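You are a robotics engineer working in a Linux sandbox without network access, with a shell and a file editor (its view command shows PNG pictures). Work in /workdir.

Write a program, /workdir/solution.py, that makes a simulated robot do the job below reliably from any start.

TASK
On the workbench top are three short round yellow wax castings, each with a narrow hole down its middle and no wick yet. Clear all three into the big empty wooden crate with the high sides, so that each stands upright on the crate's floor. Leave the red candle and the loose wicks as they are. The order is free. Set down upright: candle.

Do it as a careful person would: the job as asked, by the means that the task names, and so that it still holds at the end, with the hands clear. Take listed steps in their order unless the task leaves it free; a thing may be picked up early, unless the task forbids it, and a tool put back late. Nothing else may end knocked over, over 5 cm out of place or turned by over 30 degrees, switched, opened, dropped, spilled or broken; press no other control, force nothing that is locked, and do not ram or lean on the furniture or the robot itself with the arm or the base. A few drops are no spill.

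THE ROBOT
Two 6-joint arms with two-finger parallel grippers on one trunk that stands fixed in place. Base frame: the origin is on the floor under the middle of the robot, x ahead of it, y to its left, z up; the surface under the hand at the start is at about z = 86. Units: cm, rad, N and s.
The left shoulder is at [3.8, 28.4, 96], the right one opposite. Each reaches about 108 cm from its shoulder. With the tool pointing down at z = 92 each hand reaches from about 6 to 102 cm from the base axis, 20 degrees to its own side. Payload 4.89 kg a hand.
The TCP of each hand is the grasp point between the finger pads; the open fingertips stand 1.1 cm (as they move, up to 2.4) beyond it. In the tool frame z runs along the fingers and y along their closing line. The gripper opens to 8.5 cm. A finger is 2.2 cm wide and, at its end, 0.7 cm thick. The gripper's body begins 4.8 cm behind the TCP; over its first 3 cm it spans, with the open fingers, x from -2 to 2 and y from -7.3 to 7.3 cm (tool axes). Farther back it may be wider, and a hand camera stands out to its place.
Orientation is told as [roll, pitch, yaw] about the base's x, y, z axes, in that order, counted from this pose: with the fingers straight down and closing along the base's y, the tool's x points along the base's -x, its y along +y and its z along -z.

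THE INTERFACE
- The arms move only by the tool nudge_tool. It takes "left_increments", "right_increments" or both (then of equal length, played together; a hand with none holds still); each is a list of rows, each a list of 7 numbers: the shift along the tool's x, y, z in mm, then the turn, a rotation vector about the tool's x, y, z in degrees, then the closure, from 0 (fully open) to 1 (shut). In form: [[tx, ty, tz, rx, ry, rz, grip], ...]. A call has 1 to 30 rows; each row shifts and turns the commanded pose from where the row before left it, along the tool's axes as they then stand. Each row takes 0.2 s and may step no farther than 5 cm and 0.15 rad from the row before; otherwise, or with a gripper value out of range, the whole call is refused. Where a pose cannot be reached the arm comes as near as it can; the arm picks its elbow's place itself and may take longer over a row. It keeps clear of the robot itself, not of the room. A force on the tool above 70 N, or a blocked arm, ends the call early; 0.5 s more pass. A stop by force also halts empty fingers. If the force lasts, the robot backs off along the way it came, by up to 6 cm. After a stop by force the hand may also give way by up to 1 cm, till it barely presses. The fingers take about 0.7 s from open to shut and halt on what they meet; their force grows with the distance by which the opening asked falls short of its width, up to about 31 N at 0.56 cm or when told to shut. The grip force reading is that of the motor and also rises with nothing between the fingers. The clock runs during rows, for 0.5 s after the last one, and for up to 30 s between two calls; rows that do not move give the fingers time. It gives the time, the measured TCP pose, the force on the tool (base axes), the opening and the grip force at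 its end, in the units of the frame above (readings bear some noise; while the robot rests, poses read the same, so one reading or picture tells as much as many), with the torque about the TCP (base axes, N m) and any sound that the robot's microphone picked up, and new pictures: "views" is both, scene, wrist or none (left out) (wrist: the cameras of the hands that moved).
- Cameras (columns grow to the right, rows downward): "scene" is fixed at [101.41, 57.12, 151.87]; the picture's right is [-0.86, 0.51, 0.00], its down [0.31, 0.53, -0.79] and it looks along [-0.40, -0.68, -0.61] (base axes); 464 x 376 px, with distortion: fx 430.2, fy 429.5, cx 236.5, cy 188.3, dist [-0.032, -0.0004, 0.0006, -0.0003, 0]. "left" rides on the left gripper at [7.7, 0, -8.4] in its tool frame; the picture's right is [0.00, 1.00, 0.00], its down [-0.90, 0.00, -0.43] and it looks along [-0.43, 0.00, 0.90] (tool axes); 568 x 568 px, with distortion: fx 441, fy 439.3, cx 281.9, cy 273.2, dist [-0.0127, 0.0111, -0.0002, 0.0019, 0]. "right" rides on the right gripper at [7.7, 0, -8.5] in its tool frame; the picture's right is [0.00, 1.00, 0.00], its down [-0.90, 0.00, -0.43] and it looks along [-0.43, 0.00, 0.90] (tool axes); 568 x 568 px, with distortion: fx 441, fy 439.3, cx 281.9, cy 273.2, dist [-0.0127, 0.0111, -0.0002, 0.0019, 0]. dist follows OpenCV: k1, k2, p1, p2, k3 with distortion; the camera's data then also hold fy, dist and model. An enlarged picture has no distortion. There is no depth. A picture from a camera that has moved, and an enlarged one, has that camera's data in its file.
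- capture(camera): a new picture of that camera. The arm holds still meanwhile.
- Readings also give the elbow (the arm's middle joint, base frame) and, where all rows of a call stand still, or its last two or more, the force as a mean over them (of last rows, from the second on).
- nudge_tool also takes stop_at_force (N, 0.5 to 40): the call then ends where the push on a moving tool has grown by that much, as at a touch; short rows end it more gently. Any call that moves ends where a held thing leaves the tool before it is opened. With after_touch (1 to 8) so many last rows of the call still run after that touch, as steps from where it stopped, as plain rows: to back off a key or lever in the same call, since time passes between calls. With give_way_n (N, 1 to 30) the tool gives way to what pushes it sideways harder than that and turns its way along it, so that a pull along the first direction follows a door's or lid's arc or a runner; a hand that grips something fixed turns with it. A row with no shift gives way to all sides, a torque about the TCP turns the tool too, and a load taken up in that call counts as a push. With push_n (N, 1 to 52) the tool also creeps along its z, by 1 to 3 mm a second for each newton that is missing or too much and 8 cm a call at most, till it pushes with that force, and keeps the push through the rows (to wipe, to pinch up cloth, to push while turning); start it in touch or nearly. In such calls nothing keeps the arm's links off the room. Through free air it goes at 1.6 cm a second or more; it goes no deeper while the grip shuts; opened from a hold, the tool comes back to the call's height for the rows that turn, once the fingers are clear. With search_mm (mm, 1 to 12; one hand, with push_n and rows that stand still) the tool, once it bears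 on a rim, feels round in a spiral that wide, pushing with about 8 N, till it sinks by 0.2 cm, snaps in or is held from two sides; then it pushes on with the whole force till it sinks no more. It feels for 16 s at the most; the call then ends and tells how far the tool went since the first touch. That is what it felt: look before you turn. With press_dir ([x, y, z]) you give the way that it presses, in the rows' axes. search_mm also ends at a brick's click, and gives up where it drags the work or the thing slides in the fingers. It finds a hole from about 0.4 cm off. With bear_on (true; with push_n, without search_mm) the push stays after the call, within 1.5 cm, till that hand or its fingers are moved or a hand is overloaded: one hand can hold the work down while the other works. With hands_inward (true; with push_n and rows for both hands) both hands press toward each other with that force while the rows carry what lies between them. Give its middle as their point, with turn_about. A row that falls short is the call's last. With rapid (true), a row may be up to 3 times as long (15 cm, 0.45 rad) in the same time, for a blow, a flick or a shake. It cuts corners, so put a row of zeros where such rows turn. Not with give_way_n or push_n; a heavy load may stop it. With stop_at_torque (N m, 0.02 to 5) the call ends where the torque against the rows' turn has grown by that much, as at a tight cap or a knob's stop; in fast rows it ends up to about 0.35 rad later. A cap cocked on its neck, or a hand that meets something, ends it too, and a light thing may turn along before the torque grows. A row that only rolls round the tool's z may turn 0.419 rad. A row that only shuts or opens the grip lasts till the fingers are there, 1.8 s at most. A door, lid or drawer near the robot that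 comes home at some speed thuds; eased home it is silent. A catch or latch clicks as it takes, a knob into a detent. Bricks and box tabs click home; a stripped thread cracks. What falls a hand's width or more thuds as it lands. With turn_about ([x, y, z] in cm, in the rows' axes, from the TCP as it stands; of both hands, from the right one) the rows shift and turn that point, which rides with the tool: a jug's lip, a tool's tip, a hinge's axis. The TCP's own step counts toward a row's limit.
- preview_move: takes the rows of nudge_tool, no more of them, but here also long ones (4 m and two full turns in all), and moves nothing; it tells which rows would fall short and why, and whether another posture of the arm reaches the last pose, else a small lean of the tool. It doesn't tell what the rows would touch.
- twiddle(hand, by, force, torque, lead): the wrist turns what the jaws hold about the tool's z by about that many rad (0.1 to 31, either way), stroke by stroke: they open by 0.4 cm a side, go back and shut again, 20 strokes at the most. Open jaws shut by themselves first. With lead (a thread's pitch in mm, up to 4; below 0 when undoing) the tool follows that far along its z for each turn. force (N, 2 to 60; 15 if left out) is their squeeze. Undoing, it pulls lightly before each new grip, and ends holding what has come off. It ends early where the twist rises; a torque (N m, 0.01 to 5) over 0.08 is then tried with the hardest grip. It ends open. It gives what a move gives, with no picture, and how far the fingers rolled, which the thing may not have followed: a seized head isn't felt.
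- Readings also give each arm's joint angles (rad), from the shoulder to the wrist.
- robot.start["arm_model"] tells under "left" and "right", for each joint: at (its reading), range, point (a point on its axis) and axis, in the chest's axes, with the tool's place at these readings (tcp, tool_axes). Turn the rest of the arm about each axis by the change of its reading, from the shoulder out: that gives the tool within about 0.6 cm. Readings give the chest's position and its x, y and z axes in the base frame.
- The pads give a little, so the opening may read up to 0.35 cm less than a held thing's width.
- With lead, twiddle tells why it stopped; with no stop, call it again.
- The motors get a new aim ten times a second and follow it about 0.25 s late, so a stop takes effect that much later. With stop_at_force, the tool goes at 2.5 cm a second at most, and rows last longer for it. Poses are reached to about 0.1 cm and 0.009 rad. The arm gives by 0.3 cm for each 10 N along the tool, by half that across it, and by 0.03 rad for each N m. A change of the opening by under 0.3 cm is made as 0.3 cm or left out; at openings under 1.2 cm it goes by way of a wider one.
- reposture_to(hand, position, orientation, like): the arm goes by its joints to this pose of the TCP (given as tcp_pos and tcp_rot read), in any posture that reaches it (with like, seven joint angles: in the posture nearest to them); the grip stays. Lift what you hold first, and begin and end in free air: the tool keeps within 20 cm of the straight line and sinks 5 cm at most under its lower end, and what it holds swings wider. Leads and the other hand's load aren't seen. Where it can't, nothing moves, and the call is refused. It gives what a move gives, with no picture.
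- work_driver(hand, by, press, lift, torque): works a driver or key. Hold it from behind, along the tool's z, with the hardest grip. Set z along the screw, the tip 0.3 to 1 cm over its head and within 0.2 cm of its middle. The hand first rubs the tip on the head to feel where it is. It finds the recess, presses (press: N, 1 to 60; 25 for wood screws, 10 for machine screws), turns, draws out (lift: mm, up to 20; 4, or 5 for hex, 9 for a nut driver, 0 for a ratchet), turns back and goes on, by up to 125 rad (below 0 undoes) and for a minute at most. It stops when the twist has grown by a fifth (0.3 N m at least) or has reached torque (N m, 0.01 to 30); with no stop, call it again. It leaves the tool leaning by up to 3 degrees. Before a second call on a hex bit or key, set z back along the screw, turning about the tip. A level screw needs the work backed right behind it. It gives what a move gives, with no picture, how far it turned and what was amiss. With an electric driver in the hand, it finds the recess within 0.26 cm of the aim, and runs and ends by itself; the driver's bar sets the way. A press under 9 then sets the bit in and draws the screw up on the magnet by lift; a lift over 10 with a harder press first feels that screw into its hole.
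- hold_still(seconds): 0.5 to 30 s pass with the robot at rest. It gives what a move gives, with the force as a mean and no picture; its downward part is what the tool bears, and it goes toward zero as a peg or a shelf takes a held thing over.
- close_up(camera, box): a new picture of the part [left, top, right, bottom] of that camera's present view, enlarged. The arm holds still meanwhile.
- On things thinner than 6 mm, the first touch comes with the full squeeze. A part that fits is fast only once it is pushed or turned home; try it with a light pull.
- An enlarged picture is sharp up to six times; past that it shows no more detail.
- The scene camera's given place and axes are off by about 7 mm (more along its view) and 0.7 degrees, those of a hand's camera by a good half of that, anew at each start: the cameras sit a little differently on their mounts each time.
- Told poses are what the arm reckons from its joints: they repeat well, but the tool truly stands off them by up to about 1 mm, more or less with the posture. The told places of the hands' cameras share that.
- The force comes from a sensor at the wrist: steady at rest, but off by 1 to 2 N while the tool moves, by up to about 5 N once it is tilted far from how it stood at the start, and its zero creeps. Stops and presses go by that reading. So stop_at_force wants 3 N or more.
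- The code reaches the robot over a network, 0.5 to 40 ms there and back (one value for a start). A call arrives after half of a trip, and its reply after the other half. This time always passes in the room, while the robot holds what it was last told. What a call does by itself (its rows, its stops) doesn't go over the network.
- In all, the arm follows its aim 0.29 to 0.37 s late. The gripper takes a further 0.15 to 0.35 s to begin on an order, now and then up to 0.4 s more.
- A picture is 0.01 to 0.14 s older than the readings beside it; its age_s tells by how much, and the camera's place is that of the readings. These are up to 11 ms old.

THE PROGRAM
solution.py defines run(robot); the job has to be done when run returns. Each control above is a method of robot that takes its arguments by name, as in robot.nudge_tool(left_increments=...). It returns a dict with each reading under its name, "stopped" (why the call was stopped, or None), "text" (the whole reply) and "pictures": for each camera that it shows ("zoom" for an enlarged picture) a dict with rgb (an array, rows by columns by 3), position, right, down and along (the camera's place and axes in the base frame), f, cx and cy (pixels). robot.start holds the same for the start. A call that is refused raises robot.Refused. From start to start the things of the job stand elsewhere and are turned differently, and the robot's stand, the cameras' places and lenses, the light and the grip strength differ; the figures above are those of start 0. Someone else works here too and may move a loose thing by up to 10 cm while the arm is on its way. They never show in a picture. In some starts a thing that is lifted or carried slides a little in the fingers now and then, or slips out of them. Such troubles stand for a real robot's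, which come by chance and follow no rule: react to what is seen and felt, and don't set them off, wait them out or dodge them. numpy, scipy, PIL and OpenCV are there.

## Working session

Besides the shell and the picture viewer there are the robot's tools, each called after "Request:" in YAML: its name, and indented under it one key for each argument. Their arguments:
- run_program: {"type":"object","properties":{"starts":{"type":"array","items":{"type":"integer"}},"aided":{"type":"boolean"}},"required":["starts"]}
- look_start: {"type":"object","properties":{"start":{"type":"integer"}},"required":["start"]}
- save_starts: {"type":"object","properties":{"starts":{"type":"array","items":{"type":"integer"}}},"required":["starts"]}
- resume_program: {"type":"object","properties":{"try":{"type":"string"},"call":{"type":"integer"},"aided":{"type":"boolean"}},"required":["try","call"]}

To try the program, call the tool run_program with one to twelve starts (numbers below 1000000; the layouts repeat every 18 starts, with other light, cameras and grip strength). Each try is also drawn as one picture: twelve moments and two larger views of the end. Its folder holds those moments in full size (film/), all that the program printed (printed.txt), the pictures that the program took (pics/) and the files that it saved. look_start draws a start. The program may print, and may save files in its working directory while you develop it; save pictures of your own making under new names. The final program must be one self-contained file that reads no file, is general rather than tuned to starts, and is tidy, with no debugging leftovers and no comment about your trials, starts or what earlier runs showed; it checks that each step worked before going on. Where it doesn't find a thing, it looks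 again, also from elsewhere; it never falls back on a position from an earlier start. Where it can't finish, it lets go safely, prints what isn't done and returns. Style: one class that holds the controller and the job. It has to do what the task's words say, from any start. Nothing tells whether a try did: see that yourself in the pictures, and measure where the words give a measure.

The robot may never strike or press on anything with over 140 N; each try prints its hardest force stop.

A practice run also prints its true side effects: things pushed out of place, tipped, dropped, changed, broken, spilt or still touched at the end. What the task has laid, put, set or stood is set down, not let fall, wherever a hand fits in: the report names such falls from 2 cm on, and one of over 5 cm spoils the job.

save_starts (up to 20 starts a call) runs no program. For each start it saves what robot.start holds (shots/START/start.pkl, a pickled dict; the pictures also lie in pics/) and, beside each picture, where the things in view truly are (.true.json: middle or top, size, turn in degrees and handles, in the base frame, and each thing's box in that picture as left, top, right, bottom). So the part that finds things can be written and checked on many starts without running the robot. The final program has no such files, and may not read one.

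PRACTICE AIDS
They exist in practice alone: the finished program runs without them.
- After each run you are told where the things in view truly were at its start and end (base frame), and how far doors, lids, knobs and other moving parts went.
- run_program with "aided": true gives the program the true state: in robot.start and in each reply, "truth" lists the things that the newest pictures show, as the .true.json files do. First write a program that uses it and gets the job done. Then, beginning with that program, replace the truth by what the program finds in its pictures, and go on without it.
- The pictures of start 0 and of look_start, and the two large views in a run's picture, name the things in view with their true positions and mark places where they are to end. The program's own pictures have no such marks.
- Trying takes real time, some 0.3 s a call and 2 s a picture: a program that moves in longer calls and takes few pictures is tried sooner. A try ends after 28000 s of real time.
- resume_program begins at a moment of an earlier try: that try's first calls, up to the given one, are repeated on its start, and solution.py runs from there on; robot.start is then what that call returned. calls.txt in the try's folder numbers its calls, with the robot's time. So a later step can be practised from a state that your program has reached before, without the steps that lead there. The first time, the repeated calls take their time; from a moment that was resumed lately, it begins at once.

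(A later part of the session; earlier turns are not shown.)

```bash
cd /workdir; ls; ls runs | tail -30; cmp solution.py dev/core.py && echo same; cat dev/core.py | head -420
```

```text
dev
geo.py
m.png
m_left.png
m_right.png
m_scene0.png
m_scene1.png
m_shelf.png
m_shelf2.png
pics
runs
shots
solution.py
start0
summ.py
012_start3
012_start4
012_start7
012_start9
013_start24
013_start28
013_start29
013_start30
013_start31
013_start32
013_start33
014_start16
014_start30
014_start32
014_start5
015_start36
015_start37
015_start38
015_start41
015_start44
015_start48
016_start100
016_start101
016_start102
016_start103
016_start104
016_start105
016_start106
016_start107
016_start108
same
"""Clears the three yellow wax castings into the wooden crate, upright.

Lengths are in cm and angles in rad, in the base frame. A hand pose is a TCP
position, a yaw and a lean about the closing line of the fingers, which so
stays level. A positive lean brings the hand camera above the fingers.
"""
from contextlib import suppress
from itertools import product
from types import SimpleNamespace

import cv2
import numpy as np
from scipy import ndimage
from scipy.spatial.transform import Rotation

UP = np.array([0.0, 0.0, 1.0])
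HANDS = {"left": 1, "right": -1}

BENCH = 86.0                    # height of the bench top
CLEAR = 97.0                    # everything on the bench is lower, with room to spare
SHELF = (88.0, 139.0)           # front edge and underside of the shelf over the bench
COUNT = 3
RADIUS, HEIGHT, DISH = 1.85, 5.15, 0.2      # a casting; its top is dished, its foot flat
SAME = 3.2                      # two castings can't have their middles this near
CRATE = SimpleNamespace(half=np.array([16.0, 11.0]), wall=0.8, rim=7.0, floor=0.4)
TRAY = SimpleNamespace(half=np.array([10.3, 6.4]), wall=0.5, rim=1.4, floor=0.4)

OPEN = 8.5
DARK = np.log(0.16)             # under this brightness a picture shows no colour
CAMERA = np.array([7.7, 0.0, -8.45])        # in the tool frame
# Spheres on a finger: out from the pad's face, back from its tip, spread across it, radius.
FINGER = [(0.38, 0.35, 0.75, 0.4), (0.38, 1.1, 0.75, 0.4), (0.45, 1.9, 0.75, 0.45), (0.6, 2.7, 0.8, 0.6),
          (0.9, 3.6, 0.7, 0.8), (1.6, 4.5, 0.7, 0.8), (2.5, 5.1, 0.7, 0.7)]
# Spheres on the gripper's body and its camera: centre in the tool frame, radius.
BODY = [(0, 0, -10.5, 4.2), (0, 0, -14, 4.2), (0, 0, -18.5, 4.3), (8.2, 0, -9.5, 3.2), (5.5, 0, -12.5, 3.0)]
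SHOULDER, SHOULDER_RADIUS = 17.0, 7.0       # its housing stands out sideways, lower than the crate's rim
TRUNK = 17.5                    # the robot's own parts end behind this x, and the things on the bench begin
ACROSS = 34.0                   # the parked forearm is farther out than this
ELBOW, ELBOW_RADIUS = np.array([20.0, 31.0]), 9.0   # of the parked left arm
PARK = np.array([68.0, 44.0, 118.0, 0.0, 0.0])      # of the left hand; mirrored for the right
RISE = 6.0                      # a hand comes to its work and leaves it straight up, by this much
YAWS, LEANS = np.radians(np.arange(0, 360, 10)), np.radians(np.arange(-40, 61, 5))
BEST_LEAN, STANDING_UP = np.radians(30), np.radians(50)
# Points of the bench to look at, and from how far: always, and while something is missing.
SCAN = [(38, 0, 44), (60, -22, 40), (62, 0, 40), (60, 26, 40), (86, 0, 34)]
SEARCH = [(86, -22, 34), (86, 22, 34), (70, 45, 42), (38, 28, 42), (38, -28, 42), (70, -45, 42)]
STEPS, PATIENCE = 80, 10        # steps in all, and setbacks in a row
GRID_ORIGIN, GRID_SHAPE = np.array([10.0, -60.0, BENCH + 0.5]), (106, 121, 10)
CELLS = GRID_ORIGIN + np.moveaxis(np.indices(GRID_SHAPE), 0, -1)


class Trouble(Exception):
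    """A step went wrong in a way that calls for a fresh look."""


def dot(a, b):
    return (a * b).sum(-1)


def norm(v):
    return np.linalg.norm(v, axis=-1)


def unit(v):
    return v / (norm(v)[..., None] + 1e-9)


def wrap(angle):
    return (angle + np.pi) % (2 * np.pi) - np.pi


def level(heading):
    """Level unit vectors with these headings."""
    return np.stack([np.cos(heading), np.sin(heading), np.zeros_like(heading)], -1)


def heading_of(v):
    return np.arctan2(v[..., 1], v[..., 0])


def orientation(yaw, lean):
    """Matrices whose columns are the tool's axes."""
    yaw, lean = np.broadcast_arrays(np.asarray(yaw, float), np.asarray(lean, float))
    back, cos, sin = -level(yaw), np.cos(lean)[..., None], np.sin(lean)[..., None]
    return np.stack([cos * back + sin * UP, level(yaw + np.pi / 2), sin * back - cos * UP], -1)


def combinations(*axes):
    """Every combination of the given values, as one flat array for each axis."""
    return [grid.ravel() for grid in np.meshgrid(*axes, indexing="ij")]


def corner_distance(a, b):
    """Signed distance to the region where both a and b are negative."""
    return np.hypot(np.maximum(a, 0), np.maximum(b, 0)) + np.minimum(np.maximum(a, b), 0)


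def fingertip(opening):
    """How far the fingertips stand beyond the TCP; they swing out as they close."""
    return np.sqrt(5.75 ** 2 - (opening / 2 - 0.57) ** 2) - 3.3


def half_height(axis):
    """How far a casting with this axis reaches below its middle."""
    up = np.minimum(np.abs(axis[..., 2]), 1)
    return HEIGHT / 2 * up + RADIUS * np.sqrt(1 - up ** 2)


def raised(poses, height):
    return poses + np.multiply.outer(height, [0, 0, 1, 0, 0])


def stands(casting):
    return abs(casting.axis[2]) > 0.5


class CastingJob:
    def __init__(self, robot):
        self.robot = robot
        self.now = dict(robot.start)
        self.random = np.random.default_rng(0)
        self.arms = {hand: self.measure_arm(robot.start, hand) for hand in HANDS}
        self.closure = {hand: 0.0 for hand in HANDS}
        self.hand = self.parked = None
        self.held = None
        self.castings = []
        self.crate = self.tray = self.glimpse = None
        self.surveyed = False
        self.upset = False      # a casting has fallen, so one found standing may be upside down
        self.progress = self.setbacks = self.regrips = 0
        self.trim = 0.0         # taken off the clutter's ample outline where no grip fits otherwise
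        self.forget_clutter()
        self.tints, self.mounts = {}, {}
        for camera, picture in robot.start["pictures"].items():
            self.tints[camera] = self.bench_tint(picture)
            if camera in HANDS:
                self.mounts[camera] = self.calibrate(camera, picture)

    # ---------------------------------------------------------------- pictures

    def climb(self, score, start, spread, rounds=10, tries=48):
        """Maximises a score, given for rows of parameters, by a narrowing random search."""
        best, spread = np.array(start, float), np.array(spread, float)
        for _ in range(rounds):
            trial = best + spread * self.random.standard_normal((tries, len(best)))
            trial[0] = best
            elite = trial[np.argsort(-score(trial))[:tries // 8]]
            best, spread = elite.mean(0), 0.5 * (spread + elite.std(0))
        return best, float(score(best[None])[0])

    @staticmethod
    def channels(picture, black=None, blur=1.3):
        """Red, green and blue with the camera's black level taken off, and that level."""
        light = (cv2.GaussianBlur(picture["rgb"].astype(np.float32), (0, 0), blur) / 255) ** 2.2
        if black is None:
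            black = np.percentile(light[::3, ::3].reshape(-1, 3), 1, axis=0)
        return *np.moveaxis(np.maximum(light - 0.9 * black, 1e-4) ** (1 / 2.2), -1, 0), black

    def bench_tint(self, picture):
        """Gains for green and blue that give the bench its usual colour."""
        red, green, blue, _ = self.channels(picture)
        bench = (blue < 0.62 * red) & (green > 0.5 * red) & (red > 0.25)
        if bench.mean() < 0.1:
            return 1.0, 1.0
        return 0.645 / np.median((green / red)[bench]), 0.375 / np.median((blue / red)[bench])

    def calibrate(self, hand, picture):
        """The hand camera's offset from its told place (tool axes), from the pads it sees."""
        red, _, blue, _ = self.channels(picture)
        view = SimpleNamespace(**picture, maps=np.clip(red - blue, 0, 0.25).astype(np.float32))
        opening = self.now[hand + "_opening"]
        inner, tip = opening / 2, fingertip(opening)
        edges = []
        for side, t in zip(*combinations([1, -1], np.linspace(0, 1, 8))):
            edges += [[0.9, side * (inner + 0.2 + 0.35 * t), tip - 0.1, 0.7, 0, 0.7]] * 2
            edges += [[0.7 - 1.3 * t, side * inner, tip, 0, -0.7 * side, 0.7],
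                      [-1.1, side * inner, tip - 0.6 - 2.6 * t, -0.5, -0.85 * side, 0],
                      [1.1, side * (inner + 0.72), tip - 0.4 - 0.9 * t, 0.3, 0.95 * side, 0]]
        position, axes = self.tool(hand)
        edges = np.array(edges)
        points, outward = position + edges[:, :3] @ axes.T, edges[:, 3:] @ axes.T

        def contrast(offsets, gaps):
            at = points - (offsets @ axes.T)[:, None]
            steps = [self.sample(view, at + gap * outward) - self.sample(view, at - gap * outward)
                     for gap in gaps]
            return np.tanh(np.array(steps) / 0.15).mean((0, 2))

        coarse = np.stack(combinations(*[np.linspace(-1.2, 1.2, 13)] * 3), -1)
        start = coarse[contrast(coarse, (0.1, 0.2)).argmax()]
        offset, fit = self.climb(lambda x: contrast(x, (0.04, 0.1)), start, [0.15] * 3, 14)
        return offset if fit > 0.3 else np.zeros(3)

    def develop(self, camera, picture, black=None, blur=1.3):
        """A view: the camera's data, and maps of waxiness, brightness and what isn't hidden.

        Waxiness is the lack of blue, which hardly changes with shading: about 0.62
        for the bench, 0.73 for wood, 0.87 for the wax and less for anything else.
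        """
        view = SimpleNamespace(**{"fy": picture["f"], "dist": np.zeros(5), **picture})
        view.camera = camera
        red, green, blue, view.black = self.channels(picture, black, blur)
        green_gain, blue_gain = self.tints[camera]
        green = green_gain * green / red
        warm = np.clip(np.minimum(green - 0.34, 0.9 - green) / 0.06, 0, 1)
        waxiness = 0.4 + warm * np.clip(0.6 - blue_gain * blue / red, 0, 1)
        shown = np.ones(red.shape, np.uint8)
        if camera in HANDS:
            position, axes = self.tool(camera)
            view.position = view.position + axes @ self.mounts[camera]
            shown[int(view.cy + 0.6 * view.fy):] = 0
            for part in self.finger_parts(self.now[camera + "_opening"]):
                pixels = np.stack(self.project(view, position + part @ axes.T), -1)
                cv2.fillConvexPoly(shown, cv2.convexHull(pixels.astype(np.int32)), 0)
        view.maps = np.dstack([waxiness, np.log(red + 0.05), shown]).astype(np.float32)
        return view

    @staticmethod
    def finger_parts(opening):
        """Corners (tool frame) of convex parts that cover what a hand camera sees of its hand."""
        inner, tip = opening / 2, fingertip(opening)
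        outlines = [(1.25, [(-0.1, 0.1), (0.9, 0.1), (1.0, -3.9), (-0.1, -3.9)]),
                    (1.3, [(0.5, -1.2), (1.7, -1.7), (2.1, -3.6), (0.3, -3.9)]),
                    (2.1, [(0.1, -3.7), (2.6, -3.7), (3.6, -4.6), (3.6, -6.5), (-0.4, -6.5)])]
        return [np.array([[x, side * (inner + y), tip + z] for y, z in outline for x in (-half, half)])
                for half, outline in outlines for side in (1, -1)]

    @staticmethod
    def project(view, points):
        ray = points - view.position
        depth = np.maximum(ray @ view.along, 1e-3)
        x, y = (np.clip(ray @ axis / depth, -3, 3) for axis in (view.right, view.down))
        k1, k2, p1, p2, _ = view.dist
        r2 = np.minimum(x * x + y * y, 1.0)
        scale = 1 + k1 * r2 + k2 * r2 * r2
        return (view.f * (x * scale + 2 * p1 * x * y + p2 * (r2 + 2 * x * x)) + view.cx,
                view.fy * (y * scale + p1 * (r2 + 2 * y * y) + 2 * p2 * x * y) + view.cy)

    def sample(self, view, points):
        """The view's maps where a 2-D array of points appears; zero outside the picture."""
        column, row = (c.astype(np.float32) for c in self.project(view, points))
        values = cv2.remap(view.maps, column, row, cv2.INTER_LINEAR)
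        return np.moveaxis(values, -1, 0) if values.ndim == 3 else values

    def across(self, view, points, step):
        """Waxiness inside and outside an edge, its step in brightness, and whether it shows."""
        inside, outside = self.sample(view, points - step), self.sample(view, points + step)
        edge = np.tanh(np.abs(inside[1] - outside[1]) / 0.25)
        return inside[0], outside[0], edge, (inside[2] > 0.99) & (outside[2] > 0.99)

    # ---------------------------------------------------------------- castings

    @staticmethod
    def outline(eye, middles, axes):
        """Edge points of castings, their outward normals as seen from the eye, and the
        length that each stands for on the silhouette and on a rim inside it."""
        middles, axes = middles[:, None], axes[:, None]
        sideways = unit(np.cross(axes, eye - middles) + 1e-6)
        facing = np.cross(sideways, axes)
        angles = (np.arange(28)[:, None] + 0.5) * 2 * np.pi / 28
        ring = np.cos(angles) * facing + np.sin(angles) * sideways
        pieces = []
        for end in (axes, -axes):
            points = middles + HEIGHT / 2 * end + RADIUS * ring
            sight = unit(eye - points)
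            normals = np.cross(np.cross(axes, ring), sight)
            length = norm(normals) * RADIUS * 2 * np.pi / 28
            face, flank = dot(end, sight) > 0, dot(ring, sight) > 0
            normals = unit(normals) * np.sign(dot(normals, ring + end))[..., None]
            pieces.append((points, normals, length * (face != flank), length * (face & flank)))
        cos = np.minimum(RADIUS / (dot(facing, eye - middles) + 1e-9), 1)[..., None]
        for side in (sideways, -sideways):
            normals = cos * facing + np.sqrt(1 - cos ** 2) * side
            points = middles + RADIUS * normals + (np.arange(10)[:, None] - 4.5) * HEIGHT / 10 * axes
            length = norm(np.cross(axes, unit(eye - points))) * HEIGHT / 10 * (cos[..., 0] < 1)
            pieces.append((points, np.broadcast_to(normals, points.shape), length, 0 * length))
        return [np.concatenate(piece, 1) for piece in zip(*pieces)]

    def casting_match(self, view, middles, axes, slack=0.0, weights=(1.0, 0.2, 0.2)):
        """How well castings in these poses fit the view: about 1 at best. The weights are
        those of the colour and the edge along the silhouette, and of the rim inside it."""
        points, normals, silhouette, rim = self.outline(view.position, middles, axes)
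        pixel = norm(middles - view.position)[:, None, None] / view.f
        total = 0
        for gap in (2 * pixel + slack / 2, 4 * pixel + slack):
            inside, outside, edge, shown = self.across(view, points, gap * normals)
            colour = np.tanh((inside - np.maximum(outside, 0.6)) / 0.12)
            colour *= np.clip((inside - 0.7) / 0.08, 0, 1)
            gain = np.tensordot(weights, [silhouette * colour, silhouette * edge, rim * edge], 1)
            length = np.maximum((shown * silhouette).sum(1), 0.6 * silhouette.sum(1) + 1e-9)
            total += (shown * gain).sum(1) / length
        return total / 2

    def visible_share(self, view, casting):
        """How much of a casting's outline is in the picture, unhidden, lit and seen from above."""
        if unit(view.position - casting.middle)[2] < 0.58:
            return 0.0
        points, _, silhouette, _ = self.outline(view.position, casting.middle[None], casting.axis[None])
        _, brightness, shown = self.sample(view, points)
        return float((shown * (brightness > DARK) * silhouette).sum() / silhouette.sum())

    def fit_free(self, views, middle, axis, shift, turn, slack=0.0):
        """Refines a casting's middle and axis; returns them and the match."""
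        def match(x):
            return np.mean([self.casting_match(v, x[:, :3], unit(x[:, 3:]), slack) for v in views], 0)

        best, fit = self.climb(match, [*middle, *axis], [shift] * 3 + [turn] * 3, 14, 64)
        return best[:3], unit(best[3:]), fit

    def resting(self, rows, up, perch=0.0):
        """Middles and axes of castings at rows of (x, y, heading), given the upward
        part of their axes and the height of what they rest on above the floor."""
        axes = np.sqrt(max(1 - up ** 2, 0)) * level(rows[:, 2]) + up * UP
        return np.c_[rows[:, :2], self.floor(rows[:, :2]) + perch + half_height(axes)], axes

    def fit_resting(self, view, row, up, perch=0.0):
        row, fit = self.climb(lambda x: self.casting_match(view, *self.resting(x, up, perch), 0.05),
                              row, [0.35, 0.35, 0.15], 7, 32)
        (middle,), (axis,) = self.resting(row[None], up, perch)
        return SimpleNamespace(middle=middle, axis=axis, perch=perch, fit=fit)

    def silhouette(self, view, middle, axis):
        """Pixels of a polygon just around a casting."""
        points, normals, _, _ = self.outline(view.position, middle[None], axis[None])
        pixels = np.stack(self.project(view, (points + 0.3 * normals)[0]), -1)
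        return cv2.convexHull(pixels.astype(np.int32))

    def wax_spots(self, view):
        """Places on the bench that the view shows mostly in the colour of wax."""
        x, y = np.meshgrid(np.arange(10, 116, 0.25), np.arange(-60, 61, 0.25), indexing="ij")
        waxiness, _, shown = self.sample(view, np.stack([x, y, np.full_like(x, BENCH + 3)], -1))
        wax = ndimage.gaussian_filter(np.clip((waxiness - 0.72) / 0.12, 0, 1) * shown, 4)[::3, ::3]
        best = np.argsort(-wax.ravel())[:min(700, (wax > 0.3).sum())]
        return np.c_[x[::3, ::3].ravel()[best], y[::3, ::3].ravel()[best]]

    def find_castings(self, view):
        """The castings that a view shows, the plainest first. In doubt they rest as they did before."""
        found = [(0.15, self.fit_resting(view, [*c.middle[:2], heading_of(c.axis)], c.axis[2], c.perch))
                 for c in self.castings]
        spots = self.wax_spots(view)
        for up, headings in ((1, 1), (0, 8)) if len(spots) else ():
            spot, heading = combinations(np.arange(len(spots)), np.arange(headings) * np.pi / 8)
            rows = np.c_[spots[spot], heading]
            fits = self.casting_match(view, *self.resting(rows, up), 0.4)
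            for _ in range(6):
                if fits.max() < 0.2:
                    break
                seed = rows[fits.argmax()]
                fits[norm(rows[:, :2] - seed[:2]) < 2.5] = 0
                found.append((0.05 * up, self.fit_resting(view, seed, up)))
        kept = []
        for _, casting in sorted(found, key=lambda pair: -pair[0] - pair[1].fit):
            if casting.fit > 0.5 and all(norm(casting.middle - k.middle) > SAME for k in kept):
                kept.append(casting)
        return kept

    def hole_depth(self, view, casting):
        """How far the hole in the end that faces the camera lies under that end's rim, or None."""
        middle, axis, fit = self.fit_free([view], casting.middle, casting.axis, 0.2, 0.05)
        middle, axis, fit = self.fit_free([view], middle, axis, 0.1, 0.02)
        end = axis * np.sign(axis @ (view.position - middle))
        sideways = unit(np.cross(end, view.position - middle))
        angles = np.arange(12)[:, None] * np.pi / 6
        ring = np.cos(angles) * sideways + np.sin(angles) * np.cross(sideways, end)
        depth, shift = combinations(np.linspace(-0.4, 0.6, 51), np.linspace(-0.2, 0.2, 11))
        centres = middle + (HEIGHT / 2 - depth[:, None]) * end + shift[:, None] * sideways
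        inner, outer = (self.sample(view, centres[:, None] + r * ring)[1].mean(1) for r in (0.09, 0.3))
        darkness = outer - inner
        if fit < 0.5 or darkness.max() < 0.06:
            return None
        return float(np.average(depth, weights=np.maximum(darkness - 0.6 * darkness.max(), 0)))

    # ------------------------------------------------------------ crate and tray

    def box_match(self, view, shape, poses, gaps):
        """How well open wooden boxes at rows of (x, y, yaw) fit, and the share that shows."""
        along = (np.arange(14) - 6.5) / 7.5
        local = np.array([[*(shape.half * (normal + t * np.array(normal[::-1]))), *normal]
                          for normal in ((1, 0), (-1, 0), (0, 1), (0, -1)) for t in along])
        axes = np.stack([level(poses[:, 2]), level(poses[:, 2] + np.pi / 2)], 1)
        middle = np.c_[poses[:, :2], np.full(len(poses), BENCH + shape.rim)][:, None]
        rim, normals = middle + local[:, :2] @ axes, local[:, 2:] @ axes
        silhouette = rim - shape.rim * UP * (dot(view.position - rim, normals) > 0)[..., None]
        total = 0
        for gap in gaps:
            inside, outside, _, shown = self.across(view, silhouette, gap * normals)
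            gain = np.tanh((inside - np.maximum(outside, 0.6)) / 0.06)
            for edge in (rim, rim - shape.wall * normals):
                gain += 0.3 * self.across(view, edge, min(gap, shape.wall / 2) * normals)[2]
            total += (gain * shown).sum(1) / np.maximum(shown.sum(1), 0.3 * len(local))
        return total / len(gaps), shown.mean(1)

    def fit_box(self, view, shape, start):
        pose, fit = self.climb(lambda x: self.box_match(view, shape, x, (0.2, 0.4))[0],
                               start, [0.7, 0.7, 0.05], 10, 32)
        share = float(self.box_match(view, shape, pose[None], (0.3,))[1][0])
        return SimpleNamespace(shape=shape, pose=pose, fit=fit, share=share, quality=fit * share)

    def find_box(self, view, shape):
        """The box of this shape that the view seems to show, if only in part, or None."""
        x, y = np.meshgrid(np.arange(15, 110, 1.5), np.arange(-50, 51, 1.5), indexing="ij")
        waxiness, _, shown = self.sample(view, np.stack([x, y, np.full_like(x, BENCH + shape.rim)], -1))
        wood = ndimage.uniform_filter((waxiness > 0.66) * shown, 5) > 0.5
        spot, yaw = combinations(np.arange(wood.sum()), np.radians(np.arange(0, 180, 6)))
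        if not len(spot):
            return None
        coarse = np.c_[x[wood][spot], y[wood][spot], yaw]
        scores = []
        for chunk in np.array_split(coarse, len(coarse) // 4000 + 1):
            fit, share = self.box_match(view, shape, chunk, (1.0,))
            scores.append(fit * np.minimum(share + 0.3, 1))
        starts = coarse[np.argsort(-np.concatenate(scores))[:4]]
        box = max((self.fit_box(view, shape, start) for start in starts), key=lambda b: b.fit)
        return box if box.fit > 0.75 else None

    @staticmethod
    def outside(box, points):
        """Signed level distance of points from the outer faces of a box."""
        offset = points[..., :2] - box.pose[:2]
        along, across = level(box.pose[2])[:2], level(box.pose[2] + np.pi / 2)[:2]
```

```bash
cd /workdir; sed -n 420,820p dev/core.py
```

```text
        along, across = level(box.pose[2])[:2], level(box.pose[2] + np.pi / 2)[:2]
        return corner_distance(np.abs(offset @ along) - box.shape.half[0],
                               np.abs(offset @ across) - box.shape.half[1])

    def in_crate(self, points):
        return self.outside(self.crate, points) < 0 if self.crate else np.zeros(points.shape[:-1], bool)

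    def floor(self, points):
        """Height of the surface that a thing rests on at these places."""
        height = np.full(points.shape[:-1], BENCH)
        for box in filter(None, (self.crate, self.tray)):
            height[self.outside(box, points) < 0] = BENCH + box.shape.floor
        return height

    # ------------------------------------------------------------------- clutter

    def forget_clutter(self):
        self.solid, self.empty = np.zeros(GRID_SHAPE, bool), np.zeros(GRID_SHAPE, bool)
        self.clutter, self.bare = np.full(GRID_SHAPE, 20.0), np.zeros(GRID_SHAPE[:2])

    def carve(self, view):
        """Updates the distance to the other things on the bench: they may fill
        every cell through which no view has shown bench or wood."""
        shown = view.maps[..., 2].astype(np.uint8)
        for casting in self.castings:
            if (casting.middle - view.position) @ view.along > HEIGHT:
                cv2.fillConvexPoly(shown, self.silhouette(view, casting.middle, casting.axis), 0)
        foreign = cv2.morphologyEx((view.maps[..., 0] < 0.53) * shown, cv2.MORPH_OPEN, np.ones((4, 4)))
        plain = cv2.erode(1 - foreign, np.ones((5, 5))) * shown
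        marks = SimpleNamespace(**{**vars(view), "maps": np.dstack([foreign, plain]).astype(np.float32)})
        foreign, plain = self.sample(marks, CELLS.reshape(GRID_SHAPE[0], -1, 3)).reshape(2, *GRID_SHAPE)
        sight = view.position - CELLS
        at_rim = CELLS + sight * np.maximum(BENCH + CRATE.rim - CELLS[..., 2:], 0) / sight[..., 2:]
        self.empty |= (plain > 0.9) & ~self.in_crate(at_rim)
        self.solid |= (foreign > 0.5) & ~self.in_crate(at_rim)
        self.map_clutter()

    def map_clutter(self):
        boxed = np.zeros(GRID_SHAPE, bool)
        for box in filter(None, (self.crate, self.tray)):
            boxed |= self.outside(box, CELLS) < 1
        filled = np.logical_or.accumulate((self.solid & ~self.empty & ~boxed)[..., ::-1], 2)[..., ::-1]
        if filled.any():
            depth = np.maximum(ndimage.distance_transform_edt(filled) - 1, 0)
            self.clutter = ndimage.distance_transform_edt(~filled) - 0.7 - depth
        seen = ndimage.binary_closing((self.empty | boxed)[..., 0], iterations=4)
        self.bare = np.minimum(ndimage.distance_transform_edt(seen) + 4, self.clutter[..., 0])

    def bareness(self, points):
        """How far around points the bench is free of clutter; not far where it wasn't seen."""
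        cells = np.moveaxis(points[..., :2] - GRID_ORIGIN[:2], -1, 0)
        return ndimage.map_coordinates(self.bare, cells, order=1)

    def room(self, points, ignore=None):
        """Distance from points to the nearest thing on the bench, but for one casting."""
        cells = np.moveaxis(points - GRID_ORIGIN, -1, 0)
        above = np.maximum(cells[2] - GRID_SHAPE[2] + 1, 0)
        clutter = ndimage.map_coordinates(self.clutter, cells, order=1, mode="nearest") + self.trim
        room = np.hypot(np.maximum(clutter, 0), above)
        room = np.minimum(room, corner_distance(SHELF[0] - points[..., 0], SHELF[1] - points[..., 2]))
        for box in filter(None, (self.crate, self.tray)):
            wall = np.abs(self.outside(box, points) + box.shape.wall / 2) - box.shape.wall / 2
            room = np.minimum(room, corner_distance(wall, points[..., 2] - BENCH - box.shape.rim))
        for casting in self.castings:
            if casting is not ignore:
                offset = points - casting.middle
                room = np.minimum(room, corner_distance(np.abs(offset @ casting.axis) - HEIGHT / 2,
                                                        norm(np.cross(offset, casting.axis)) - RADIUS))
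        return room

    # ---------------------------------------------------------------- kinematics

    @staticmethod
    def measure_arm(start, hand):
        """The lengths of an arm, from its model."""
        model = start["arm_model"][hand]
        point, axis = np.array(model["point"]), np.array(model["axis"])
        upper, fore = (norm(np.cross(point[b] - point[a], axis[1])) for a, b in ((1, 3), (3, 4)))
        return SimpleNamespace(base=point[0] + start["chest position"], reach=upper + fore,
                               offset=(point[5] - point[0]) @ axis[1],
                               link=abs((point[6] - point[5]) @ axis[5]),
                               tool=(model["tcp"] - point[5]) @ np.array(model["tool_axes"])[:, 2],
                               roll=model["range"][6][1])

    def tool(self, hand):
        """The measured TCP position and tool axes."""
        turn = Rotation.from_euler("xyz", self.now[hand + "_tcp_rot"]).as_matrix()
        return np.array(self.now[hand + "_tcp_pos"]), turn @ orientation(0, 0)

    def pose(self, hand):
        position, axes = self.tool(hand)
        yaw, lean = heading_of(axes[:, 1]) - np.pi / 2, np.arctan2(axes[2, 0], -axes[2, 2])
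        return self.posture(hand, np.array([*position, yaw, lean])).poses

    def posture(self, hand, poses):
        """How the arm stands in these poses. A positive strain means that it can't, and
        the poses come back with their yaws counted the way that the wrist has to roll."""
        arm = self.arms[hand]
        x, _, z = np.moveaxis(orientation(poses[..., 3], poses[..., 4]), -1, 0)
        wrist = poses[..., :3] - arm.tool * z
        radius = norm((wrist - arm.base)[..., :2])
        heading = heading_of(wrist - arm.base) - np.arcsin(np.clip(arm.offset / radius, -1, 1))
        side = level(heading + np.pi / 2)
        link = unit(np.cross(z, side))
        roll = np.arctan2(dot(np.cross(link, x), z), -dot(link, x))
        bend = wrist - arm.link * link
        joints = np.stack([wrist, bend, bend - arm.offset * side / 2, bend - arm.offset * side], -2)
        stretch = norm(joints[..., 3, :] - arm.base)
        excess = stretch - (arm.reach - 1.2)
        shoulder = arm.base + np.copysign(SHOULDER, arm.offset) * side
        shoulder_room = self.outside(self.crate, shoulder) if self.crate else TRUNK - shoulder[..., 0]
        strain = np.max([excess, 26 - stretch, 20 - radius, 30 * (np.abs(roll) - arm.roll + 0.2),
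                         SHOULDER_RADIUS - shoulder_room, 6 - self.from_robot(hand, wrist),
                         6 - self.from_robot(hand, bend), 6 - self.from_robot(hand, poses)], 0)
        poses = poses.copy()
        poses[..., 3] = heading + roll + wrap(poses[..., 3] - heading - roll)
        return SimpleNamespace(poses=poses, joints=joints, heading=heading, excess=excess, strain=strain)

    @staticmethod
    def from_robot(hand, points):
        """Distance of points on one arm from the trunk and from the other, parked arm."""
        place = points[..., :2] * [1, -HANDS[hand]]
        from_elbow = norm(place - ELBOW) - ELBOW_RADIUS
        return np.min([place[..., 0] - TRUNK, ACROSS - place[..., 1], from_elbow], 0)

    def spheres(self, hand, poses, openings):
        """Centres and radii of spheres that cover the hand and the wrist."""
        rows = list(BODY)
        for opening in openings:
            inner, tip = opening / 2, fingertip(opening)
            rows += [[x * spread, side * (inner + out), tip - back, radius]
                     for out, back, spread, radius in FINGER for x in (-1, 0, 1) for side in (1, -1)]
            rows += [[0, y * (inner / 2 + 3.1), -6.6, 2.1] for y in np.linspace(-1, 1, 5)]
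        rows = np.array(rows)
        turned = rows[:, :3] @ np.swapaxes(orientation(poses[..., 3], poses[..., 4]), -1, -2)
        centres = np.concatenate([poses[..., None, :3] + turned, self.posture(hand, poses).joints], -2)
        return centres, np.r_[rows[:, 3], [5.5] * 4]

    def leeway(self, hand, poses, openings, ignore=None):
        """Room around the hand in poses that it comes to from above; negative if out of reach."""
        reached = self.posture(hand, np.stack([poses, raised(poses, RISE)])).strain.max(0) < 0
        centres, radii = self.spheres(hand, poses[reached], openings)
        over_floor = centres[..., 2] - self.floor(centres) - radii
        room = self.room(centres, ignore)
        room[:, :-2] = np.minimum(room, self.from_robot(hand, centres))[:, :-2]
        leeway = np.full(len(poses), -1.0)
        leeway[reached] = np.minimum(room - radii, 3 * over_floor - 0.6).min(-1)
        return leeway

    def within_reach(self, hand, poses):
        """The poses, drawn toward the shoulder where the arm would be overstretched."""
        poses = poses.copy()
        for _ in range(3):
            posture = self.posture(hand, poses)
            poses[..., :3] -= np.maximum(posture.excess + 0.05, 0)[..., None] * 1.1 * level(posture.heading)
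        return poses

    def aloft(self, hand, poses):
        """The poses, raised until the hand and its load are clear of all that is on the bench."""
        centres, radii = self.spheres(hand, poses, [self.now[hand + "_opening"]])
        lowest = (centres[..., 2] - radii).min(-1)
        if self.held:
            middle, axis = self.carried(self.held, poses)
            lowest = np.minimum(lowest, middle[..., 2] - half_height(axis))
        return self.within_reach(hand, raised(poses, np.maximum(CLEAR - lowest, 0)))

    @staticmethod
    def carried(hold, poses):
        """Middle and axis of a casting that a hand in these poses holds."""
        axes = orientation(poses[..., 3], poses[..., 4])
        return poses[..., :3] + axes @ hold.middle, axes @ hold.axis

    # -------------------------------------------------------------------- motion

    def nudge(self, rows, **options):
        rows = [[*map(float, row), self.closure[self.hand]] for row in rows]
        self.now.update(self.robot.nudge_tool(**{self.hand + "_increments": rows}, **options))

    def jaws(self, opening):
        closure = float(np.clip(1 - opening / OPEN, 0, 1))
        if closure != self.closure[self.hand]:
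            self.closure[self.hand] = closure
            self.nudge([[0] * 6])

    def check_grip(self):
        if self.held and self.now[self.hand + "_opening"] < self.held.width - 0.6:
            self.held, self.upset = None, True
            raise Trouble("the casting slipped out of the fingers")

    def follow(self, waypoints, step=4.0, **options):
        """Moves the hand through poses. With stop_at_force, tells whether it touched."""
        path = np.vstack([self.pose(self.hand), waypoints])
        moves = np.diff(path, axis=0)
        marks = np.r_[0, np.cumsum(np.maximum(norm(moves[:, :3]) / step, norm(moves[:, 3:]) / 0.125))]
        stops = np.linspace(0, marks[-1], int(marks[-1] + 0.9) + 1)[1:]
        path = np.stack([np.interp(stops, marks, column) for column in path.T], -1)
        for first in range(0, len(path), 30):
            position, axes = self.tool(self.hand)
            rows = []
            for pose in path[first:first + 30]:
                following = orientation(*pose[3:])
                turn = Rotation.from_matrix(axes.T @ following).as_rotvec(degrees=True)
                rows.append([*(10 * (pose[:3] - position) @ axes), *turn])
                position, axes = pose[:3], following
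            self.nudge(rows, **options)
            self.check_grip()
            if self.now["stopped"] and "stop_at_force" in options:
                return True
            miss = self.pose(self.hand) - pose
            if self.now["stopped"] or norm(miss[:3]) > 0.8 or norm(wrap(miss[3:])) > 0.06:
                raise Trouble(self.now["stopped"] or "the arm fell short")
        return False

    def shaft(self, pose):
        """Poses from this one up into free air, the first stretch straight up."""
        top = self.aloft(self.hand, pose)
        return [pose, self.within_reach(self.hand, raised(pose, min(RISE, top[2] - pose[2]))), top]

    def rise(self):
        self.follow(self.shaft(self.pose(self.hand))[1:], 3.0)

    def route(self, start, goal):
        """A path through free air. A load is taken round other things rather than over them."""
        t = np.linspace(0, 1, 31)[:, None]

        def paths(bends):
            path = np.tile(start + t * (goal - start), (len(bends), 1, 1))
            path[..., :2] += 3 * t * (1 - t) * ((1 - t) * bends[:, None, :2] + t * bends[:, None, 2:])
            bearing = heading_of(path[..., :3] - self.arms[self.hand].base)
            path[..., 3] += bearing - np.linspace(bearing[:, 0], bearing[:, -1], len(t), axis=1)
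            return self.within_reach(self.hand, path)

        def merit(bends):
            path = paths(bends)
            lengths = norm(np.gradient(path[..., :3], axis=1))
            cost = lengths + 40 * np.maximum(self.posture(self.hand, path).strain, 0)
            if self.held:
                cost += 0.06 * lengths * np.maximum(8 - self.bareness(path), 0) ** 3
            return -cost.sum(1)

        length = norm(goal[:2] - start[:2]) * (norm(goal[:2] - start[:2]) > 12)
        coarse = length * np.stack(combinations(*[np.linspace(-0.8, 0.8, 5)] * 4), -1)
        bends = self.climb(merit, coarse[merit(coarse).argmax()], [0.15 * length] * 4)[0]
        return self.aloft(self.hand, paths(bends[None])[0])

    def travel(self, goal):
        """Goes up, across through free air, and down to a pose."""
        self.rise()
        goal, above, top = self.shaft(self.posture(self.hand, goal).poses)
        self.follow(self.route(self.pose(self.hand), top), 3.0 if self.held else 4.0)
        self.follow([above, goal], 2.5)

    def work_with(self, hand):
        """Parks the other hand out of this one's way."""
        other = next(other for other in HANDS if other != hand)
        if self.parked != other:
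            self.hand, self.parked = other, None
            self.travel(PARK * [1, HANDS[other], 1, 1, 1])
        self.hand, self.parked = hand, other

    # ------------------------------------------------------------------- looking

    def blocked(self, eye, point, ignore=None):
        """Whether something stands in the line of sight to a point."""
        sight = point + np.linspace(2.5, 12, 10)[:, None] * unit(eye - point)[..., None, :]
        return self.room(sight, ignore).min(-1) < 0.6

    def aim(self, point, distance, tilt=0.0, headings=YAWS, ignore=None):
        """Brings a hand camera to look at a point, from above or tilted toward one of some headings."""
        heading, flip, bearing = combinations(headings, [1, -1], np.radians([12, 20, 28]))
        eye = point - distance * (np.sin(tilt) * level(heading) - np.cos(tilt) * UP)
        yaw, lean = heading + np.pi * (flip > 0), bearing + flip * tilt
        wanted = np.c_[eye - orientation(yaw, lean) @ CAMERA, yaw, lean]
        options = []
        for hand in HANDS:
            poses = self.aloft(hand, wanted)
            shift = norm(poses - wanted)
            merit = self.convenience(hand, poses) - 0.2 * shift - np.abs(bearing - np.radians(20))
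            merit -= 3 * self.blocked(eye, point, ignore)
            poses_ok = (self.leeway(hand, poses, [OPEN]) > 1) & (shift < 0.4 * distance)
            options += [(m, hand, pose) for m, pose in zip(merit[poses_ok], poses[poses_ok])]
        if options:
            _, hand, pose = max(options, key=lambda option: option[0])
            self.work_with(hand)
            self.rise()
            self.jaws(OPEN)
            self.travel(pose)
        return bool(options)

    def look(self, boxes=False):
        """Takes a picture with the working hand and updates what is known."""
        self.now.update(self.robot.capture(camera=self.hand))
        view = self.develop(self.hand, self.now["pictures"][self.hand])
        if self.held:
            self.check_grip()
            self.measure_hold(view)
        if boxes:
            self.update_boxes(view)
        self.track(view)
        self.carve(view)
        return view

    def measure_hold(self, view):
        """Finds how the casting now sits in the fingers, and masks it out of the view."""
        position, axes = self.tool(self.hand)
        middle, axis = position + axes @ self.held.middle, axes @ self.held.axis
        back = np.cross(UP, axes[:, 1])
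        unmasked = SimpleNamespace(**{**vars(view), "maps": np.maximum(view.maps, np.float32([0, -9, 1]))})

        def slid(x):
            turned = Rotation.from_rotvec(x[:, 2:] * axes[:, 1]).apply(axis)
            return middle - x[:, :1] * UP + x[:, 1:2] * back, turned

        def match(x, slack=0.0):
            change = 0.02 * np.abs(x[:, 0]) + 0.35 * np.abs(x[:, 2])
            return self.casting_match(unmasked, *slid(x), slack, (0.5, 0.7, 0)) - change

        coarse = np.stack(combinations(np.arange(-0.6, 4.3, 0.3), np.arange(-1.6, 1.7, 0.2),
                                       np.radians(np.arange(-32, 33, 8))), -1)
        starts = [np.zeros(3), *coarse[np.argsort(-match(coarse, 0.12))[:3]]]
        best, fit = max((self.climb(match, start, [0.2, 0.12, 0.05]) for start in starts),
                        key=lambda result: result[1])
        if fit > 0.35:
            (middle,), (axis,) = slid(best[None])
            self.held.middle, self.held.axis = (middle - position) @ axes, axis @ axes
        shown = view.maps[..., 2].copy()
        view.maps[..., 2] = cv2.fillConvexPoly(shown, self.silhouette(view, middle, axis), 0)

    def update_boxes(self, view):
        """Keeps the best sighting of the crate and of the tray, and follows a crate that was shifted."""
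        self.glimpse = self.find_box(view, CRATE)
        crate, tray = (box if box and box.quality > 0.62 else None
                       for box in (self.glimpse, self.find_box(view, TRAY)))
        if crate and self.crate:
            shift = norm(crate.pose[:2] - self.crate.pose[:2])
            if 2 < shift < 15 or crate.quality > max(self.crate.quality, 0.9 * (shift >= 15)):
                self.crate = crate
        self.crate = self.crate or crate
        trays = [box for box in (self.tray, tray)
                 if box and not (self.crate and self.outside(self.crate, box.pose) < TRAY.half[1] - 1)]
        self.tray = max(trays, key=lambda box: box.quality, default=None)

    def track(self, view):
        """Matches the castings in a view to the known ones, drops those that are gone, adds new ones."""
        found = self.find_castings(view)
        for old in self.castings:
            twins = [new for new in found
                     if norm(new.middle - old.middle) < 2 and stands(new) == stands(old)]
            if twins:
                new = twins[0]
                found = [other for other in found if other is not new]
                old.seen = self.now["clock"]
                if self.visible_share(view, new) > 0.6:
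                    old.middle, old.perch = new.middle, new.perch
                    old.axis = new.axis * np.copysign(1, new.axis @ old.axis)
            elif self.visible_share(view, old) > 0.8 and not self.blocked(view.position, old.middle, old):
                old.gone = self.casting_match(view, old.middle[None], old.axis[None], 0.5)[0] < 0.4
        for new in found:
            if new.fit > 0.6 and self.visible_share(view, new) > 0.7:
                for old in self.castings:
                    old.gone |= norm(old.middle - new.middle) < SAME
                self.remember(new.middle, new.axis, known=stands(new) and not self.upset)
        self.castings = [casting for casting in self.castings if not casting.gone]

    def remember(self, middle, axis, known, handled=False, perch=0.0):
        """Notes a casting. If it is known which end is its top, the axis points there."""
        self.castings.append(SimpleNamespace(middle=middle, axis=axis, perch=perch, known=known,
                                             handled=handled, gone=False, seen=self.now["clock"]))
        return self.castings[-1]

    def look_down(self, place, distance):
        if self.aim(np.array([*place[:2], BENCH]), distance):
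            self.look(boxes=True)

    def crate_in_view(self, share=0.0):
        """Whether this survey has shown the crate, and this much of it."""
        return bool(self.crate and self.crate.quality and self.crate.share > share)

    def survey(self):
        """Looks over the middle of the bench, and farther out while something is missing."""
        self.forget_clutter()
        for box in filter(None, (self.crate, self.tray)):
            box.quality = 0
        for count, (x, y, distance) in enumerate(SCAN + SEARCH):
            if count >= len(SCAN) and self.crate_in_view() and len(self.castings) >= COUNT:
                break
            self.look_down([x, y] + min(self.setbacks, 3) * self.random.uniform(-3, 3, 2), distance)
            if self.glimpse and not self.crate_in_view(0.75):
                self.look_down(self.glimpse.pose, 44)
        if not self.crate_in_view():
            raise Trouble("the crate was not found")
        self.surveyed = True

    def enlarge(self, view, point):
        """A close-up of what a view shows around a point."""
        centre = np.array(self.project(view, point))
        half = 4.5 * view.f / norm(point - view.position)
        box = np.clip([*(centre - half), *(centre + half)], 0, min(view.rgb.shape[:2]) - 1)
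        picture = self.robot.close_up(camera=self.hand, box=[int(edge) for edge in box])["pictures"]["zoom"]
        return self.develop(self.hand, picture, view.black, 2.0)
```

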